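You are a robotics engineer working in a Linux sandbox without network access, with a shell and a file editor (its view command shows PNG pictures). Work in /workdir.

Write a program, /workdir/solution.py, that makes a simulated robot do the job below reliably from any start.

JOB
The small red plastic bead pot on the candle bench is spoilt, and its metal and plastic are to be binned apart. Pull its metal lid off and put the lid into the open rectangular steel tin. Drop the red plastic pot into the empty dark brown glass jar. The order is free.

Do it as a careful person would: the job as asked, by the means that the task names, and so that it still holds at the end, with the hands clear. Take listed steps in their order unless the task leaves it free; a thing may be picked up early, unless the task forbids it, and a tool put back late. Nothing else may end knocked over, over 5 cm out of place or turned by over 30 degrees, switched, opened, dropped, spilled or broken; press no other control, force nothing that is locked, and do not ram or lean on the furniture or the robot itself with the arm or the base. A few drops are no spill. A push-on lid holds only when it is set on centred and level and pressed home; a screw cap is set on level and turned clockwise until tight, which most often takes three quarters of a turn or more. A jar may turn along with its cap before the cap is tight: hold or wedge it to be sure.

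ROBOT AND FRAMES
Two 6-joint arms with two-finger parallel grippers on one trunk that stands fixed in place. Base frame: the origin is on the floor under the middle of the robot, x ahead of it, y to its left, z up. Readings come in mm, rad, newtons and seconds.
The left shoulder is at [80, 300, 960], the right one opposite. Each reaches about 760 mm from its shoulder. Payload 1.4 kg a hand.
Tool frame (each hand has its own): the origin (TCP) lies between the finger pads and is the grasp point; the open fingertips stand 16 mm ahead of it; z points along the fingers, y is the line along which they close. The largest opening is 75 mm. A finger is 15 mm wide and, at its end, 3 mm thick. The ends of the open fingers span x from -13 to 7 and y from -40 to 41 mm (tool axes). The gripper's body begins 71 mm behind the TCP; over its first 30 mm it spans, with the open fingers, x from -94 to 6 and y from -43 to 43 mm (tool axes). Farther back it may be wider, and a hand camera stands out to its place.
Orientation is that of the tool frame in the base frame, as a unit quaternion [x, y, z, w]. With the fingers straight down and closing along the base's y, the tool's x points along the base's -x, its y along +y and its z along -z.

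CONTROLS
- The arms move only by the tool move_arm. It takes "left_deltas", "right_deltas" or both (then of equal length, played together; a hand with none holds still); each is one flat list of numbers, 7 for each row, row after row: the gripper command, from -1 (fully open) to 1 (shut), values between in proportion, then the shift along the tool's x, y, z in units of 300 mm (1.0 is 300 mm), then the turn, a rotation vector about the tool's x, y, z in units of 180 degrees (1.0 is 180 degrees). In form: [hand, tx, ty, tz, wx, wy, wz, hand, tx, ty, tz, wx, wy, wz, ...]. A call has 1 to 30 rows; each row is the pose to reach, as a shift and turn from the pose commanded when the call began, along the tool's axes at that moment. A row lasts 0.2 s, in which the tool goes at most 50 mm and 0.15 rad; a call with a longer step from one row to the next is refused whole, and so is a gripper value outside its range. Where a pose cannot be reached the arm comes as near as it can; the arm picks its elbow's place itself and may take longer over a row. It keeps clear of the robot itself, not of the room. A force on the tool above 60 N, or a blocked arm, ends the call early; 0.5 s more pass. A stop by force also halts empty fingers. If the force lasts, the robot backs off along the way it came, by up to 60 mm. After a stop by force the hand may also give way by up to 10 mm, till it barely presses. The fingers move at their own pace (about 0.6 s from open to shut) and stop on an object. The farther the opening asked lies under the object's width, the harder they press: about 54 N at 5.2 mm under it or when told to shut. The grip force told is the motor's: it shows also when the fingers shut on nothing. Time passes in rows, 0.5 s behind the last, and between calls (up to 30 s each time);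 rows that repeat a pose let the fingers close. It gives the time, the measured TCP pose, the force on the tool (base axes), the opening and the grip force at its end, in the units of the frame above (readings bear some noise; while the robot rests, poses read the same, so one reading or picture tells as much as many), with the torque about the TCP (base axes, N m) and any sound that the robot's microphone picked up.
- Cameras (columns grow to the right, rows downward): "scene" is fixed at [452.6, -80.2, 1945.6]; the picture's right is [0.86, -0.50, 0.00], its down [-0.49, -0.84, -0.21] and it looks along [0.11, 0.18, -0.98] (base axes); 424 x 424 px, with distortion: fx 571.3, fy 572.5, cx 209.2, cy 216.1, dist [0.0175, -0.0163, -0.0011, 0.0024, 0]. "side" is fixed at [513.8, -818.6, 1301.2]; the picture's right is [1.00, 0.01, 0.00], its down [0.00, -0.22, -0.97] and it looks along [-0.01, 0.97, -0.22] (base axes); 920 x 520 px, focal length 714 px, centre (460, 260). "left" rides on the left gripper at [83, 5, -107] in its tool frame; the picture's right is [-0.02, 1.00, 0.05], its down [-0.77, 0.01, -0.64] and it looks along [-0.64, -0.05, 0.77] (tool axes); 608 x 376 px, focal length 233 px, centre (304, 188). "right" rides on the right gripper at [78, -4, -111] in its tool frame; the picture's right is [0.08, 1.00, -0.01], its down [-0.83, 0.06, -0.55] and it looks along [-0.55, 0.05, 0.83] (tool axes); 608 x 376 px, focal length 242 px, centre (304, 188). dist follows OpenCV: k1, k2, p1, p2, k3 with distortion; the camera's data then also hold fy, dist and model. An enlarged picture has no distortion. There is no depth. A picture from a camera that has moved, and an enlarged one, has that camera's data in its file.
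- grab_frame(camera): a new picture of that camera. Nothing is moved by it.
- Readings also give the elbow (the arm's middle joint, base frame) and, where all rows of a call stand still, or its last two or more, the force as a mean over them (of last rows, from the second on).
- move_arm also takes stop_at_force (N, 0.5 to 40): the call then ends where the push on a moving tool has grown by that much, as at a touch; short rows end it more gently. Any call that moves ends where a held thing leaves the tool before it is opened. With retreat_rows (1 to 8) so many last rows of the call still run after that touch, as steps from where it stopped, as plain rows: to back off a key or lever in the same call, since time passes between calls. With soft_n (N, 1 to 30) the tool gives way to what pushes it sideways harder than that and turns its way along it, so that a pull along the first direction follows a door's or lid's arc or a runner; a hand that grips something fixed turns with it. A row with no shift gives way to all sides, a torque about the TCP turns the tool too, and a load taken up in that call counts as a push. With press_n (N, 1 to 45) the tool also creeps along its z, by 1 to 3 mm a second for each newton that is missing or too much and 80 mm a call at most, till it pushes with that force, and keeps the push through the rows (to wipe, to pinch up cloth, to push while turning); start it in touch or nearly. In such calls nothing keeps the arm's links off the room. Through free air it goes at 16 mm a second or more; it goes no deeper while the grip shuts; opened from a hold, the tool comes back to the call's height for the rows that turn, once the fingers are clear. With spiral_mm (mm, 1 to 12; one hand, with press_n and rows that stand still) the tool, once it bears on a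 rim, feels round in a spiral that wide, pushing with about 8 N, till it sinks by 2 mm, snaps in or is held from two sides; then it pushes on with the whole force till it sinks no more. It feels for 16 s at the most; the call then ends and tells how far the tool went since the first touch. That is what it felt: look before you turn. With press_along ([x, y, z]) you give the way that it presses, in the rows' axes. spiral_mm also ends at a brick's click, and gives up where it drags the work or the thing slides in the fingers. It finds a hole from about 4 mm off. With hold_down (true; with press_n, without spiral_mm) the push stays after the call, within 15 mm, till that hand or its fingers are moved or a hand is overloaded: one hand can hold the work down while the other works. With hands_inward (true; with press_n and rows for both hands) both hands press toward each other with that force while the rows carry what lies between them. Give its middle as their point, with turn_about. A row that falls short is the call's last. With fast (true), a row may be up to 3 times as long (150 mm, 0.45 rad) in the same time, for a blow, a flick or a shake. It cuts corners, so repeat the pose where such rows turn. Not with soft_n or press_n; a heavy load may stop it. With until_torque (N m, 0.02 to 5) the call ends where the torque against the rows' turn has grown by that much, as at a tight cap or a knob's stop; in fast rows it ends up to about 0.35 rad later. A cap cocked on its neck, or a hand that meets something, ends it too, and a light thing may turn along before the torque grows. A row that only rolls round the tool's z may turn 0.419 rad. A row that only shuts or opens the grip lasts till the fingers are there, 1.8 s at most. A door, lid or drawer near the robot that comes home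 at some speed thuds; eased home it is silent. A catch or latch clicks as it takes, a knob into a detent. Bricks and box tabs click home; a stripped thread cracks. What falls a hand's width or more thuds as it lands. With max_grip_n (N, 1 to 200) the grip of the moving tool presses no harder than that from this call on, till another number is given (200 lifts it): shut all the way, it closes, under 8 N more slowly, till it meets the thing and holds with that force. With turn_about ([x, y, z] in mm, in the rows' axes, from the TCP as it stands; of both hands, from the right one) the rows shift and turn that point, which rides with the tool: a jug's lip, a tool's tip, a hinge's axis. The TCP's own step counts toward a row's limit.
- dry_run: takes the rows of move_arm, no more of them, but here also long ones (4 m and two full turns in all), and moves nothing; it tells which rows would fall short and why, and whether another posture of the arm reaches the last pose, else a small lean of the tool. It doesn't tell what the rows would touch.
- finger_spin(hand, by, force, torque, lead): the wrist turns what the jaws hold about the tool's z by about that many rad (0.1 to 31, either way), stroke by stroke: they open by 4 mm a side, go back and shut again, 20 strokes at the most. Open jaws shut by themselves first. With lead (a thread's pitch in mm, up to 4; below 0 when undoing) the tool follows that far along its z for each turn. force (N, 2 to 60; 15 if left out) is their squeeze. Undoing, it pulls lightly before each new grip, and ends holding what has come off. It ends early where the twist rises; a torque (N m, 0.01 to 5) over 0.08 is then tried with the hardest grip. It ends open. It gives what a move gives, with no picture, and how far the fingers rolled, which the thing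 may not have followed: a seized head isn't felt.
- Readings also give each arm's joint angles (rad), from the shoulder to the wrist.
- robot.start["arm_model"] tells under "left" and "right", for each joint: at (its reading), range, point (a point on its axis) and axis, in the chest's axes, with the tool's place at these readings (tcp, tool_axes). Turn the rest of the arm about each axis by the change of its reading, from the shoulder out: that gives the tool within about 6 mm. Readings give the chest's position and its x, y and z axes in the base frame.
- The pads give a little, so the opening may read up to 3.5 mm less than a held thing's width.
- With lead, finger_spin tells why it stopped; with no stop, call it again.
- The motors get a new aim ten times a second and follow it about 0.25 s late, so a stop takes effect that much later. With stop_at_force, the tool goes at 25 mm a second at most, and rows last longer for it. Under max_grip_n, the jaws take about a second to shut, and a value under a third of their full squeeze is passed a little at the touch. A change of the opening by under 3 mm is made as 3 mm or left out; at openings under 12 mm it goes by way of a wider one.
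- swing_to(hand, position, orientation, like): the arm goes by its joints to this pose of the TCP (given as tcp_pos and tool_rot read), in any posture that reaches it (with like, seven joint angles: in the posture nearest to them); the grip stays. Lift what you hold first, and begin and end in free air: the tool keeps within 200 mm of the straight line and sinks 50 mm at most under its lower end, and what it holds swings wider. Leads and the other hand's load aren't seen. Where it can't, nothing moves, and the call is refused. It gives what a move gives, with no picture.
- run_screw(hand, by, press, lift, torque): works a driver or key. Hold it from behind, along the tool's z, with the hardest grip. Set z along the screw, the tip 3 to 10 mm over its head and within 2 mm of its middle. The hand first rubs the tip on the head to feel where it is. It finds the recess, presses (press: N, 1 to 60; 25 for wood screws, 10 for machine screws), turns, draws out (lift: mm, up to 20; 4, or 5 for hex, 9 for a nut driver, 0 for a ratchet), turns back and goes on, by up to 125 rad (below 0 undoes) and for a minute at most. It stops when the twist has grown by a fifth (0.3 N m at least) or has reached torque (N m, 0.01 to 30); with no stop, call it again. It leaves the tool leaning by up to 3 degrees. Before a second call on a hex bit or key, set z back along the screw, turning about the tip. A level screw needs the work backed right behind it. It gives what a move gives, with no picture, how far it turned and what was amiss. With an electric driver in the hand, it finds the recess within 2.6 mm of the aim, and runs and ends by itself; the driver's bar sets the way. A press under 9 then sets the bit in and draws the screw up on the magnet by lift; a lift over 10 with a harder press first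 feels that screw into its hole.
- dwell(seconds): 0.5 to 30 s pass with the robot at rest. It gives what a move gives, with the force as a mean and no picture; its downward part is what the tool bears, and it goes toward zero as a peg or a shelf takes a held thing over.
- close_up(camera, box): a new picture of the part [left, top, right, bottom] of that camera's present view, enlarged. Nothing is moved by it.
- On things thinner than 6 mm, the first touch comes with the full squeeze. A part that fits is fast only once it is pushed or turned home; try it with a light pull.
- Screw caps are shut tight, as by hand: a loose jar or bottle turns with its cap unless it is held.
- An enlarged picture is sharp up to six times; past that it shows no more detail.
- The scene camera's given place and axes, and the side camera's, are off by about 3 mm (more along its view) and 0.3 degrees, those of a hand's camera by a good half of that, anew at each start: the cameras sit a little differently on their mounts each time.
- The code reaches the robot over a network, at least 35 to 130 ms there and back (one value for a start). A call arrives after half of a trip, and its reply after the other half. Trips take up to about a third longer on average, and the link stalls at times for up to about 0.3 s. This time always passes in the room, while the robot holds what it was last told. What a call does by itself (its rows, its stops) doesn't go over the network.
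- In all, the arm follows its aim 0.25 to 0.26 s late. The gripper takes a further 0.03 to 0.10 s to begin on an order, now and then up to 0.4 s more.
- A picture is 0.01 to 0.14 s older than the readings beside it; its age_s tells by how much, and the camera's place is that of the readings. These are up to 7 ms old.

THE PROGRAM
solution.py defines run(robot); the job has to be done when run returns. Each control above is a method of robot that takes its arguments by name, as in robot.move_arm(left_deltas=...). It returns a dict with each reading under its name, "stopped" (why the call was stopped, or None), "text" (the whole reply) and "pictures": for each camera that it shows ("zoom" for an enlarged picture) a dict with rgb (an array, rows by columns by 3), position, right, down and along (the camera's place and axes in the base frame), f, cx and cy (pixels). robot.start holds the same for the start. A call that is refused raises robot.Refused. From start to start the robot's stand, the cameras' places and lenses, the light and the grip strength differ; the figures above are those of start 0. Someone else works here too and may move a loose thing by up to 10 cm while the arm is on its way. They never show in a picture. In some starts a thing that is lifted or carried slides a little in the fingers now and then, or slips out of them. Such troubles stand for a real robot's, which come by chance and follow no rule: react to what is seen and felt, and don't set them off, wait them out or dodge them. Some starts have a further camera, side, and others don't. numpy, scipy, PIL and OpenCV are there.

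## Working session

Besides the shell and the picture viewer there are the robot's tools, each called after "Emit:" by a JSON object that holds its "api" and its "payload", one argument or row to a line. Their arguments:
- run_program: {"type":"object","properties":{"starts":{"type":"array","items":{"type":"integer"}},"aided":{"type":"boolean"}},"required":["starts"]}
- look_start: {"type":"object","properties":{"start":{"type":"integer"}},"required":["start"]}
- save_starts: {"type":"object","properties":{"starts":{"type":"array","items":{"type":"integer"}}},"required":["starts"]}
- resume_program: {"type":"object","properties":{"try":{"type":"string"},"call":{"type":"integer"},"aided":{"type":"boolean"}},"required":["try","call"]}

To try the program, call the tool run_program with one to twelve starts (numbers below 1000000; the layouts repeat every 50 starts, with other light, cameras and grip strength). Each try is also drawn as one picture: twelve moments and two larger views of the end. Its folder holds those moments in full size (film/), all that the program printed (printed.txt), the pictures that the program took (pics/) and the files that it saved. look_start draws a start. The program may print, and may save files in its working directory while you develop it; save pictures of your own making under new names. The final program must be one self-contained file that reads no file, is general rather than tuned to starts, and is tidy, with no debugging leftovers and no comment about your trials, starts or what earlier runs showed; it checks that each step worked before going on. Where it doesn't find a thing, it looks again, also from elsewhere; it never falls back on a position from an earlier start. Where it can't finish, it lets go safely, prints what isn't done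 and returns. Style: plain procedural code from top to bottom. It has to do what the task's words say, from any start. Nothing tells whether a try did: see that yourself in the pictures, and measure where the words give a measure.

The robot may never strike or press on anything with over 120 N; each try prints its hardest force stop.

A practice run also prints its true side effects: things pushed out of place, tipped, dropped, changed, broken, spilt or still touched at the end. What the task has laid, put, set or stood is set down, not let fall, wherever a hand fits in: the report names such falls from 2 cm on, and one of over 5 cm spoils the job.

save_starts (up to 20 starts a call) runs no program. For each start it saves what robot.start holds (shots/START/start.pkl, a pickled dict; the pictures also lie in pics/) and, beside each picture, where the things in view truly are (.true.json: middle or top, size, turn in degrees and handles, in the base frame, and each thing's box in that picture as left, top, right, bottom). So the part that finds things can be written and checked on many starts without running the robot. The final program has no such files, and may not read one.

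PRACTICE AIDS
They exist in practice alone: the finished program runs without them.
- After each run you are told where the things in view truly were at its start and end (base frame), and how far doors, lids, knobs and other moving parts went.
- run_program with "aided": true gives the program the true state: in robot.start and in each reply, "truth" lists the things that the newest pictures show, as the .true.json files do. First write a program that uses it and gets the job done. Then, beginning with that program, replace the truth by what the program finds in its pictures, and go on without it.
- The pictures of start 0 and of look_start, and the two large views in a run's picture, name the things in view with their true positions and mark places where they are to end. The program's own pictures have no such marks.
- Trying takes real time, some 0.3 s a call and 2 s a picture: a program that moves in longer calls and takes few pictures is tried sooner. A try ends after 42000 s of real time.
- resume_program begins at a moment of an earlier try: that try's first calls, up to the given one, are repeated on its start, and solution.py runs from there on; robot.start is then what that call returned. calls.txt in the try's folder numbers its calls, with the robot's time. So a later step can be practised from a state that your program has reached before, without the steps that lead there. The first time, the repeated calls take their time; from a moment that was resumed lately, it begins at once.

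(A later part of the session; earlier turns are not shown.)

Emit:
{"api": "run_program", "payload": {
  "starts": [10102,10204,10306,10408,10510,10612,10718,10819,10920,11022]
}}

```text
start 10102: the program ran to its end; ended at 87 s after 92 calls; force stops 0; side effects: none; picture: runs/023_start10102/film.png
truly, at the start (base frame, mm): pot of beads middle [552.0, -147.0, 927.0], turned 9.0 degrees; empty candle jar middle [748.0, 24.0, 946.0], turned 15.0 degrees; grimy ring middle [557.0, -425.0, 910.0], turned 6.0 degrees; bead pot lid middle [552.0, -147.0, 952.0], turned 9.0 degrees; wax mould middle [702.0, -255.0, 932.0], turned -10.0 degrees; wax block middle [675.0, 147.0, 928.0], turned -135.0 degrees; wax blocks drawer middle [683.0, -115.0, 692.0], slid to 0.0 (shut 0.0, open 400.0); wicks drawer middle [718.0, 421.0, 692.0], slid to 0.0 (shut 0.0, open 400.0)
truly, at the end (base frame, mm): pot of beads middle [758.0, 31.0, 933.0], turned 7.0 degrees; empty candle jar middle [750.0, 23.0, 946.0], turned 14.0 degrees; grimy ring middle [557.0, -425.0, 910.0], turned 6.0 degrees; wax block middle [675.0, 147.0, 928.0], turned -135.0 degrees; bead pot lid middle [690.0, -256.0, 916.0], turned -53.0 degrees; wax mould middle [702.0, -257.0, 932.0], turned -10.0 degrees; wax melter tap middle [790.0, 383.0, 1091.0], turned to 0.0 degrees (shut 0.0, open 90.0); wax melter temperature dial middle [837.0, 348.0, 997.0], turned to 0.0 degrees (shut 0.0, open 180.0); ultrasonic cleaner start key middle [786.0, -531.0, 939.0], slid to -0.0 (shut 0.0, open 2.0); wicks drawer middle [718.0, 421.0, 692.0], slid to 0.0 (shut 0.0, open 400.0)
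truly, parts that move: wax blocks drawer slides from 0 (shut) to 400 (open) mm: 0 at the start, 0 to 0 on the way, 0 at the end; wicks drawer slides from 0 (shut) to 400 (open) mm: 0 at the start, 0 to 0 on the way, 0 at the end; wax melter tap turns from 0 (shut) to 90 (open) degrees: 0 at the start, 0 to 0 on the way, 0 at the end; ultrasonic cleaner start key slides from 0 (shut) to 2 (open) mm: -0 at the start, -0 to -0 on the way, -0 at the end; wax melter temperature dial turns from 0 (shut) to 180 (open) degrees: 0 at the start, 0 to 0 on the way, 0 at the end; wax melter lid turns from 0 (shut) to 100 (open) degrees: -0 at the start, -0 to -0 on the way, -0 at the end
Done: the lid is in the tin and the pot is in the jar.

start 10204: the program ran to its end; ended at 94 s after 94 calls; force stops 0; side effects: none; picture: runs/023_start10204/film.png
truly, at the start (base frame, mm): pot of beads middle [557.0, -133.0, 914.0], turned 4.0 degrees; empty candle jar middle [732.0, 39.0, 933.0], turned 10.0 degrees; grimy ring middle [613.0, -345.0, 897.0], turned 44.0 degrees; bead pot lid middle [557.0, -133.0, 939.0], turned 4.0 degrees; wax block middle [636.0, 153.0, 915.0], turned -51.0 degrees; wax mould middle [681.0, -263.0, 919.0], turned 1.0 degrees; wicks drawer middle [656.0, 451.0, 678.0], slid to 0.0 (shut 0.0, open 400.0); wax melter tap middle [731.0, 421.0, 1078.0], turned to 0.0 degrees (shut 0.0, open 90.0); wax blocks drawer middle [673.0, -85.0, 678.0], slid to 0.0 (shut 0.0, open 400.0); wax melter temperature dial middle [782.0, 391.0, 984.0], turned to 0.0 degrees (shut 0.0, open 180.0)
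truly, at the end (base frame, mm): pot of beads middle [727.0, 46.0, 922.0], turned 123.0 degrees; empty candle jar middle [733.0, 40.0, 933.0], turned 8.0 degrees; grimy ring middle [613.0, -345.0, 897.0], turned 44.0 degrees; bead pot lid middle [667.0, -264.0, 903.0], turned -54.0 degrees; wax mould middle [681.0, -264.0, 919.0], turned 2.0 degrees; wax block middle [636.0, 153.0, 915.0], turned -51.0 degrees; wax melter tap middle [731.0, 421.0, 1078.0], turned to 0.0 degrees (shut 0.0, open 90.0); wax melter temperature dial middle [782.0, 391.0, 984.0], turned to 0.0 degrees (shut 0.0, open 180.0); wicks drawer middle [656.0, 451.0, 678.0], slid to 0.0 (shut 0.0, open 400.0); ultrasonic cleaner start key middle [817.0, -489.0, 926.0], slid to -0.0 (shut 0.0, open 2.0); wax melter middle [820.0, 452.0, 1029.0], turned -88.0 degrees
truly, parts that move: wicks drawer slides from 0 (shut) to 400 (open) mm: 0 at the start, 0 to 0 on the way, 0 at the end; wax melter tap turns from 0 (shut) to 90 (open) degrees: 0 at the start, 0 to 0 on the way, 0 at the end; wax blocks drawer slides from 0 (shut) to 400 (open) mm: 0 at the start, 0 to 0 on the way, 0 at the end; wax melter temperature dial turns from 0 (shut) to 180 (open) degrees: 0 at the start, 0 to 0 on the way, 0 at the end; ultrasonic cleaner start key slides from 0 (shut) to 2 (open) mm: -0 at the start, -0 to -0 on the way, -0 at the end; scent oils drawer slides from 0 (shut) to 400 (open) mm: 0 at the start, 0 to 0 on the way, 0 at the end
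Done: the lid is in the tin and the pot is in the jar.

start 10306: the program ran to its end; ended at 97 s after 98 calls; force stops 0; side effects: none; picture: runs/023_start10306/film.png
truly, at the start (base frame, mm): pot of beads middle [543.0, -86.0, 924.0], turned -13.0 degrees; empty candle jar middle [727.0, 72.0, 942.0], turned -1.0 degrees; wax block middle [621.0, 180.0, 927.0], turned -85.0 degrees; grimy ring middle [655.0, -329.0, 906.0], turned -60.0 degrees; bead pot lid middle [543.0, -86.0, 949.0], turned -13.0 degrees; wax mould middle [667.0, -197.0, 929.0], turned -9.0 degrees; wicks drawer middle [664.0, 487.0, 688.0], slid to 0.0 (shut 0.0, open 400.0); wax blocks drawer middle [656.0, -49.0, 688.0], slid to 0.0 (shut 0.0, open 400.0); ultrasonic cleaner start key middle [781.0, -459.0, 936.0], slid to -0.0 (shut 0.0, open 2.0); wax melter temperature dial middle [787.0, 421.0, 994.0], turned to 0.0 degrees (shut 0.0, open 180.0); wax melter tap middle [737.0, 453.0, 1087.0], turned to 0.0 degrees (shut 0.0, open 90.0); scent oils drawer middle [648.0, -586.0, 688.0], slid to 0.0 (shut 0.0, open 400.0)
truly, at the end (base frame, mm): pot of beads middle [745.0, 75.0, 931.0], turned -94.0 degrees; empty candle jar middle [733.0, 71.0, 942.0], turned -1.0 degrees; wax block middle [621.0, 180.0, 927.0], turned -85.0 degrees; grimy ring middle [655.0, -329.0, 906.0], turned -60.0 degrees; bead pot lid middle [655.0, -196.0, 913.0], turned -78.0 degrees; wax mould middle [666.0, -198.0, 929.0], turned -8.0 degrees; wax melter tap middle [737.0, 453.0, 1087.0], turned to 0.0 degrees (shut 0.0, open 90.0); wax melter temperature dial middle [787.0, 421.0, 994.0], turned to 0.0 degrees (shut 0.0, open 180.0); ultrasonic cleaner start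 key middle [781.0, -459.0, 936.0], slid to -0.0 (shut 0.0, open 2.0); wicks drawer middle [664.0, 487.0, 688.0], slid to 0.0 (shut 0.0, open 400.0)
truly, parts that move: wicks drawer slides from 0 (shut) to 400 (open) mm: 0 at the start, 0 to 0 on the way, 0 at the end; wax blocks drawer slides from 0 (shut) to 400 (open) mm: 0 at the start, 0 to 0 on the way, 0 at the end; ultrasonic cleaner start key slides from 0 (shut) to 2 (open) mm: -0 at the start, -0 to -0 on the way, -0 at the end; wax melter temperature dial turns from 0 (shut) to 180 (open) degrees: 0 at the start, 0 to 0 on the way, 0 at the end; wax melter tap turns from 0 (shut) to 90 (open) degrees: 0 at the start, 0 to 0 on the way, 0 at the end; scent oils drawer slides from 0 (shut) to 400 (open) mm: 0 at the start, 0 to 0 on the way, 0 at the end
Done: the lid is in the tin and the pot is in the jar.

start 10408: the program ran to its end; ended at 95 s after 94 calls; force stops 0; side effects: none; picture: runs/023_start10408/film.png
truly, at the start (base frame, mm): pot of beads middle [485.0, -85.0, 927.0], turned 12.0 degrees; empty candle jar middle [687.0, 89.0, 945.0], turned 13.0 degrees; wax block middle [508.0, 239.0, 930.0], turned -95.0 degrees; grimy ring middle [577.0, -328.0, 910.0], turned 55.0 degrees; bead pot lid middle [485.0, -85.0, 952.0], turned 12.0 degrees; wax mould middle [626.0, -217.0, 932.0], turned 3.0 degrees; wicks drawer middle [611.0, 489.0, 691.0], slid to 0.0 (shut 0.0, open 400.0); wax blocks drawer middle [616.0, -48.0, 691.0], slid to 0.0 (shut 0.0, open 400.0)
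truly, at the end (base frame, mm): pot of beads middle [691.0, 83.0, 935.0], turned 75.0 degrees; empty candle jar middle [682.0, 90.0, 945.0], turned 13.0 degrees; wax block middle [508.0, 239.0, 930.0], turned -95.0 degrees; grimy ring middle [577.0, -328.0, 910.0], turned 55.0 degrees; wax mould middle [626.0, -220.0, 932.0], turned 4.0 degrees; bead pot lid middle [626.0, -219.0, 916.0], turned -43.0 degrees; wax melter tap middle [685.0, 456.0, 1090.0], turned to 0.0 degrees (shut 0.0, open 90.0); wax melter temperature dial middle [736.0, 425.0, 997.0], turned to 0.0 degrees (shut 0.0, open 180.0); ultrasonic cleaner start key middle [751.0, -455.0, 939.0], slid to -0.0 (shut 0.0, open 2.0); wicks drawer middle [611.0, 489.0, 691.0], slid to 0.0 (shut 0.0, open 400.0)
truly, parts that move: wicks drawer slides from 0 (shut) to 400 (open) mm: 0 at the start, 0 to 0 on the way, 0 at the end; wax blocks drawer slides from 0 (shut) to 400 (open) mm: 0 at the start, 0 to 0 on the way, 0 at the end; wax melter tap turns from 0 (shut) to 90 (open) degrees: 0 at the start, 0 to 0 on the way, 0 at the end; ultrasonic cleaner start key slides from 0 (shut) to 2 (open) mm: -0 at the start, -0 to -0 on the way, -0 at the end; wax melter temperature dial turns from 0 (shut) to 180 (open) degrees: 0 at the start, 0 to 0 on the way, 0 at the end; wax melter lid turns from 0 (shut) to 100 (open) degrees: -0 at the start, -0 to -0 on the way, -0 at the end
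Done: the lid is in the tin and the pot is in the jar.

start 10510: the program ran to its end; ended at 96 s after 93 calls; force stops 0; side effects: none; picture: runs/023_start10510/film.png
truly, at the start (base frame, mm): pot of beads middle [519.0, -155.0, 916.0], turned 14.0 degrees; empty candle jar middle [721.0, 11.0, 934.0], turned 13.0 degrees; bead pot lid middle [519.0, -155.0, 941.0], turned 14.0 degrees; wax mould middle [637.0, -307.0, 921.0], turned 8.0 degrees; wax block middle [612.0, 183.0, 917.0], turned -123.0 degrees; grimy ring middle [582.0, -504.0, 898.0], turned 48.0 degrees; wax blocks drawer middle [646.0, -123.0, 680.0], slid to 0.0 (shut 0.0, open 400.0); wicks drawer middle [700.0, 411.0, 680.0], slid to 0.0 (shut 0.0, open 400.0); ultrasonic cleaner start key middle [736.0, -542.0, 928.0], slid to -0.0 (shut 0.0, open 2.0); wax melter tap middle [770.0, 371.0, 1079.0], turned to 0.0 degrees (shut 0.0, open 90.0); wax melter temperature dial middle [817.0, 334.0, 986.0], turned to 0.0 degrees (shut 0.0, open 180.0)
truly, at the end (base frame, mm): pot of beads middle [703.0, 3.0, 922.0], turned 44.0 degrees; empty candle jar middle [717.0, 11.0, 934.0], turned 14.0 degrees; wax block middle [612.0, 183.0, 917.0], turned -123.0 degrees; wax mould middle [636.0, -310.0, 921.0], turned 9.0 degrees; bead pot lid middle [643.0, -308.0, 905.0], turned -28.0 degrees; grimy ring middle [582.0, -504.0, 898.0], turned 48.0 degrees; wax melter tap middle [770.0, 371.0, 1079.0], turned to 0.0 degrees (shut 0.0, open 90.0); wax melter temperature dial middle [817.0, 334.0, 986.0], turned to 0.0 degrees (shut 0.0, open 180.0); ultrasonic cleaner start key middle [736.0, -542.0, 928.0], slid to -0.0 (shut 0.0, open 2.0); wicks drawer middle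 [700.0, 411.0, 680.0], slid to 0.0 (shut 0.0, open 400.0); wax melter middle [863.0, 390.0, 1031.0], turned -96.0 degrees
truly, parts that move: wax blocks drawer slides from 0 (shut) to 400 (open) mm: 0 at the start, 0 to 0 on the way, 0 at the end; wicks drawer slides from 0 (shut) to 400 (open) mm: 0 at the start, 0 to 0 on the way, 0 at the end; ultrasonic cleaner start key slides from 0 (shut) to 2 (open) mm: -0 at the start, -0 to -0 on the way, -0 at the end; wax melter tap turns from 0 (shut) to 90 (open) degrees: 0 at the start, 0 to 0 on the way, 0 at the end; wax melter temperature dial turns from 0 (shut) to 180 (open) degrees: 0 at the start, 0 to 0 on the way, 0 at the end; wax melter lid turns from 0 (shut) to 100 (open) degrees: -0 at the start, -0 to -0 on the way, -0 at the end; scent oils drawer slides from 0 (shut) to 400 (open) mm: 0 at the start, 0 to 0 on the way, 0 at the end
Done: the lid is in the tin and the pot is in the jar.

start 10612: the program ran to its end; ended at 103 s after 99 calls; force stops 0; side effects: none; picture: runs/023_start10612/film.png
truly, at the start (base frame, mm): pot of beads middle [503.0, -225.0, 910.0], turned -8.0 degrees; empty candle jar middle [703.0, -53.0, 929.0], turned -19.0 degrees; bead pot lid middle [503.0, -225.0, 936.0], turned -8.0 degrees; wax block middle [545.0, 47.0, 912.0], turned -56.0 degrees; wax mould middle [640.0, -328.0, 915.0], turned -23.0 degrees; grimy ring middle [611.0, -478.0, 893.0], turned -8.0 degrees; wicks drawer middle [677.0, 348.0, 675.0], slid to 0.0 (shut 0.0, open 400.0); wax melter tap middle [747.0, 309.0, 1074.0], turned to 0.0 degrees (shut 0.0, open 90.0); wax blocks drawer middle [628.0, -186.0, 675.0], slid to 0.0 (shut 0.0, open 400.0); wax melter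 temperature dial middle [794.0, 273.0, 980.0], turned to 0.0 degrees (shut 0.0, open 180.0)
truly, at the end (base frame, mm): pot of beads middle [687.0, -47.0, 916.0], turned 5.0 degrees; empty candle jar middle [703.0, -54.0, 929.0], turned -19.0 degrees; wax mould middle [638.0, -330.0, 915.0], turned -22.0 degrees; bead pot lid middle [644.0, -331.0, 899.0], turned -83.0 degrees; grimy ring middle [611.0, -478.0, 893.0], turned -8.0 degrees; wax melter tap middle [747.0, 309.0, 1074.0], turned to 0.0 degrees (shut 0.0, open 90.0); wax block middle [545.0, 47.0, 912.0], turned -56.0 degrees; wax melter temperature dial middle [794.0, 273.0, 980.0], turned to 0.0 degrees (shut 0.0, open 180.0); wicks drawer middle [677.0, 348.0, 675.0], slid to 0.0 (shut 0.0, open 400.0); wax blocks drawer middle [628.0, -186.0, 675.0], slid to 0.0 (shut 0.0, open 400.0); wax melter middle [839.0, 329.0, 1025.0], turned -95.0 degrees; ultrasonic cleaner start key middle [721.0, -604.0, 922.0], slid to -0.0 (shut 0.0, open 2.0)
truly, parts that move: wicks drawer slides from 0 (shut) to 400 (open) mm: 0 at the start, 0 to 0 on the way, 0 at the end; wax melter tap turns from 0 (shut) to 90 (open) degrees: 0 at the start, 0 to 0 on the way, 0 at the end; wax blocks drawer slides from 0 (shut) to 400 (open) mm: 0 at the start, 0 to 0 on the way, 0 at the end; wax melter temperature dial turns from 0 (shut) to 180 (open) degrees: 0 at the start, 0 to 0 on the way, 0 at the end; ultrasonic cleaner start key slides from 0 (shut) to 2 (open) mm: -0 at the start, -0 to -0 on the way, -0 at the end; wax melter lid turns from 0 (shut) to 100 (open) degrees: -0 at the start, -0 to -0 on the way, -0 at the end
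Done: the lid is in the tin and the pot is in the jar.

start 10718: the program ran to its end; ended at 98 s after 105 calls; force stops 0; side effects: none; picture: runs/023_start10718/film.png
truly, at the start (base frame, mm): pot of beads middle [528.0, -64.0, 928.0], turned -7.0 degrees; empty candle jar middle [716.0, 123.0, 946.0], turned -7.0 degrees; wax block middle [609.0, 197.0, 932.0], turned -82.0 degrees; grimy ring middle [634.0, -361.0, 911.0], turned -2.0 degrees; bead pot lid middle [528.0, -64.0, 953.0], turned -7.0 degrees; wax mould middle [683.0, -176.0, 933.0], turned -9.0 degrees; wicks drawer middle [631.0, 518.0, 692.0], slid to 0.0 (shut 0.0, open 400.0); wax melter temperature dial middle [758.0, 460.0, 998.0], turned to 0.0 degrees (shut 0.0, open 180.0); wax melter tap middle [707.0, 489.0, 1091.0], turned to 0.0 degrees (shut 0.0, open 90.0); scent oils drawer middle [689.0, -553.0, 692.0], slid to 0.0 (shut 0.0, open 400.0); wax blocks drawer middle [660.0, -17.0, 692.0], slid to 0.0 (shut 0.0, open 400.0); ultrasonic cleaner start key middle [812.0, -418.0, 940.0], slid to -0.0 (shut 0.0, open 2.0)
truly, at the end (base frame, mm): pot of beads middle [709.0, 122.0, 935.0], turned 42.0 degrees; empty candle jar middle [719.0, 120.0, 946.0], turned -6.0 degrees; grimy ring middle [634.0, -361.0, 911.0], turned -2.0 degrees; wax block middle [609.0, 197.0, 932.0], turned -82.0 degrees; bead pot lid middle [665.0, -177.0, 917.0], turned -77.0 degrees; wax mould middle [682.0, -178.0, 933.0], turned -8.0 degrees; wax melter tap middle [707.0, 489.0, 1091.0], turned to 0.0 degrees (shut 0.0, open 90.0); wax melter temperature dial middle [758.0, 460.0, 998.0], turned to 0.0 degrees (shut 0.0, open 180.0); ultrasonic cleaner start key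 middle [812.0, -418.0, 940.0], slid to -0.0 (shut 0.0, open 2.0); tarnished bangle middle [636.0, -708.0, 913.0], turned 3.0 degrees; wicks drawer middle [631.0, 518.0, 692.0], slid to 0.0 (shut 0.0, open 400.0)
truly, parts that move: wicks drawer slides from 0 (shut) to 400 (open) mm: 0 at the start, 0 to 0 on the way, 0 at the end; wax melter temperature dial turns from 0 (shut) to 180 (open) degrees: 0 at the start, 0 to 0 on the way, 0 at the end; wax melter tap turns from 0 (shut) to 90 (open) degrees: 0 at the start, 0 to 0 on the way, 0 at the end; scent oils drawer slides from 0 (shut) to 400 (open) mm: 0 at the start, 0 to 0 on the way, 0 at the end; wax blocks drawer slides from 0 (shut) to 400 (open) mm: 0 at the start, 0 to 0 on the way, 0 at the end; ultrasonic cleaner start key slides from 0 (shut) to 2 (open) mm: -0 at the start, -0 to -0 on the way, -0 at the end; wax melter lid turns from 0 (shut) to 100 (open) degrees: -0 at the start, -0 to -0 on the way, -0 at the end
Done: the lid is in the tin and the pot is in the jar.

start 10819: the program ran to its end; ended at 90 s after 95 calls; force stops 0; side effects: none; picture: runs/023_start10819/film.png
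truly, at the start (base frame, mm): pot of beads middle [542.0, -84.0, 923.0], turned -4.0 degrees; empty candle jar middle [716.0, 119.0, 941.0], turned 21.0 degrees; grimy ring middle [616.0, -289.0, 906.0], turned -52.0 degrees; wax block middle [617.0, 242.0, 925.0], turned -117.0 degrees; bead pot lid middle [542.0, -84.0, 948.0], turned -4.0 degrees; wax mould middle [709.0, -177.0, 928.0], turned -8.0 degrees; wicks drawer middle [607.0, 512.0, 687.0], slid to 0.0 (shut 0.0, open 400.0); wax melter temperature dial middle [737.0, 460.0, 993.0], turned to 0.0 degrees (shut 0.0, open 180.0); wax melter tap middle [684.0, 486.0, 1086.0], turned to 0.0 degrees (shut 0.0, open 90.0); wax blocks drawer middle [662.0, -22.0, 687.0], slid to 0.0 (shut 0.0, open 400.0)
truly, at the end (base frame, mm): pot of beads middle [720.0, 112.0, 931.0], turned 74.0 degrees; empty candle jar middle [717.0, 119.0, 941.0], turned 21.0 degrees; grimy ring middle [616.0, -289.0, 906.0], turned -52.0 degrees; wax block middle [617.0, 242.0, 925.0], turned -117.0 degrees; bead pot lid middle [699.0, -174.0, 912.0], turned -75.0 degrees; wax mould middle [709.0, -176.0, 928.0], turned -8.0 degrees; wax melter tap middle [684.0, 486.0, 1086.0], turned to 0.0 degrees (shut 0.0, open 90.0); wax melter temperature dial middle [737.0, 460.0, 993.0], turned to 0.0 degrees (shut 0.0, open 180.0); ultrasonic cleaner start key middle [834.0, -415.0, 935.0], slid to -0.0 (shut 0.0, open 2.0); wicks drawer middle [607.0, 512.0, 687.0], slid to 0.0 (shut 0.0, open 400.0)
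truly, parts that move: wicks drawer slides from 0 (shut) to 400 (open) mm: 0 at the start, 0 to 0 on the way, 0 at the end; wax melter temperature dial turns from 0 (shut) to 180 (open) degrees: 0 at the start, 0 to 0 on the way, 0 at the end; wax melter tap turns from 0 (shut) to 90 (open) degrees: 0 at the start, 0 to 0 on the way, 0 at the end; wax blocks drawer slides from 0 (shut) to 400 (open) mm: 0 at the start, 0 to 0 on the way, 0 at the end; ultrasonic cleaner start key slides from 0 (shut) to 2 (open) mm: -0 at the start, -0 to -0 on the way, -0 at the end; wax melter lid turns from 0 (shut) to 100 (open) degrees: -0 at the start, -0 to -0 on the way, -0 at the end
Done: the lid is in the tin and the pot is in the jar.

start 10920: the program ran to its end; ended at 107 s after 104 calls; force stops 0; side effects: none; picture: runs/023_start10920/film.png
truly, at the start (base frame, mm): pot of beads middle [572.0, -68.0, 928.0], turned -13.0 degrees; empty candle jar middle [742.0, 109.0, 947.0], turned 9.0 degrees; wax block middle [573.0, 252.0, 930.0], turned -60.0 degrees; grimy ring middle [620.0, -366.0, 911.0], turned -12.0 degrees; bead pot lid middle [572.0, -68.0, 953.0], turned -13.0 degrees; wax mould middle [687.0, -213.0, 933.0], turned -7.0 degrees; wicks drawer middle [670.0, 499.0, 692.0], slid to 0.0 (shut 0.0, open 400.0); wax blocks drawer middle [682.0, -38.0, 692.0], slid to 0.0 (shut 0.0, open 400.0); wax melter tap middle [745.0, 467.0, 1092.0], turned to 0.0 degrees (shut 0.0, open 90.0); wax melter temperature dial middle [795.0, 437.0, 998.0], turned to 0.0 degrees (shut 0.0, open 180.0); scent oils drawer middle [694.0, -574.0, 692.0], slid to 0.0 (shut 0.0, open 400.0)
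truly, at the end (base frame, mm): pot of beads middle [733.0, 120.0, 934.0], turned -21.0 degrees; empty candle jar middle [739.0, 107.0, 947.0], turned 10.0 degrees; wax block middle [573.0, 252.0, 930.0], turned -60.0 degrees; grimy ring middle [620.0, -366.0, 911.0], turned -12.0 degrees; bead pot lid middle [678.0, -213.0, 917.0], turned -78.0 degrees; wax mould middle [686.0, -214.0, 933.0], turned -6.0 degrees; wax melter tap middle [745.0, 467.0, 1092.0], turned to 0.0 degrees (shut 0.0, open 90.0); wax melter temperature dial middle [795.0, 437.0, 998.0], turned to 0.0 degrees (shut 0.0, open 180.0); ultrasonic cleaner start key middle [822.0, -443.0, 940.0], slid to -0.0 (shut 0.0, open 2.0); wicks drawer middle [670.0, 499.0, 692.0], slid to 0.0 (shut 0.0, open 400.0)
truly, parts that move: wicks drawer slides from 0 (shut) to 400 (open) mm: 0 at the start, 0 to 0 on the way, 0 at the end; wax blocks drawer slides from 0 (shut) to 400 (open) mm: 0 at the start, 0 to 0 on the way, 0 at the end; wax melter tap turns from 0 (shut) to 90 (open) degrees: 0 at the start, 0 to 0 on the way, 0 at the end; wax melter temperature dial turns from 0 (shut) to 180 (open) degrees: 0 at the start, 0 to 0 on the way, 0 at the end; scent oils drawer slides from 0 (shut) to 400 (open) mm: 0 at the start, 0 to 0 on the way, 0 at the end; ultrasonic cleaner start key slides from 0 (shut) to 2 (open) mm: -0 at the start, -0 to -0 on the way, -0 at the end; wax melter lid turns from 0 (shut) to 100 (open) degrees: -0 at the start, -0 to -0 on the way, -0 at the end
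Done: the lid is in the tin and the pot is in the jar.

start 11022: the program ran to its end; ended at 99 s after 112 calls; force stops 0; side effects: none; picture: runs/023_start11022/film.png
truly, at the start (base frame, mm): pot of beads middle [555.0, -180.0, 912.0], turned -25.0 degrees; empty candle jar middle [737.0, -6.0, 931.0], turned 6.0 degrees; bead pot lid middle [555.0, -180.0, 937.0], turned -25.0 degrees; grimy ring middle [579.0, -483.0, 895.0], turned -26.0 degrees; wax mould middle [701.0, -305.0, 917.0], turned 11.0 degrees; wax block middle [658.0, 120.0, 913.0], turned -85.0 degrees; wax blocks drawer middle [673.0, -140.0, 677.0], slid to 0.0 (shut 0.0, open 400.0); wicks drawer middle [717.0, 394.0, 677.0], slid to 0.0 (shut 0.0, open 400.0); wax melter tap middle [788.0, 355.0, 1076.0], turned to 0.0 degrees (shut 0.0, open 90.0)
truly, at the end (base frame, mm): pot of beads middle [740.0, -3.0, 918.0], turned -13.0 degrees; empty candle jar middle [736.0, -6.0, 931.0], turned 6.0 degrees; grimy ring middle [579.0, -483.0, 895.0], turned -26.0 degrees; bead pot lid middle [694.0, -313.0, 901.0], turned -64.0 degrees; wax block middle [658.0, 120.0, 913.0], turned -85.0 degrees; wax mould middle [701.0, -308.0, 917.0], turned 11.0 degrees; wax melter tap middle [788.0, 355.0, 1076.0], turned to 0.0 degrees (shut 0.0, open 90.0); wax melter temperature dial middle [835.0, 320.0, 982.0], turned to 0.0 degrees (shut 0.0, open 180.0); ultrasonic cleaner start key middle [770.0, -558.0, 924.0], slid to -0.0 (shut 0.0, open 2.0); wax melter middle [880.0, 376.0, 1027.0], turned -95.0 degrees
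truly, parts that move: wax blocks drawer slides from 0 (shut) to 400 (open) mm: 0 at the start, 0 to 0 on the way, 0 at the end; wicks drawer slides from 0 (shut) to 400 (open) mm: 0 at the start, 0 to 0 on the way, 0 at the end; wax melter tap turns from 0 (shut) to 90 (open) degrees: 0 at the start, 0 to 0 on the way, 0 at the end; ultrasonic cleaner start key slides from 0 (shut) to 2 (open) mm: -0 at the start, -0 to -0 on the way, -0 at the end; wax melter temperature dial turns from 0 (shut) to 180 (open) degrees: 0 at the start, 0 to 0 on the way, 0 at the end; wax melter lid turns from 0 (shut) to 100 (open) degrees: -0 at the start, -0 to -0 on the way, -0 at the end; scent oils drawer slides from 0 (shut) to 400 (open) mm: 0 at the start, 0 to 0 on the way, 0 at the end
Done: the lid is in the tin and the pot is in the jar.
```

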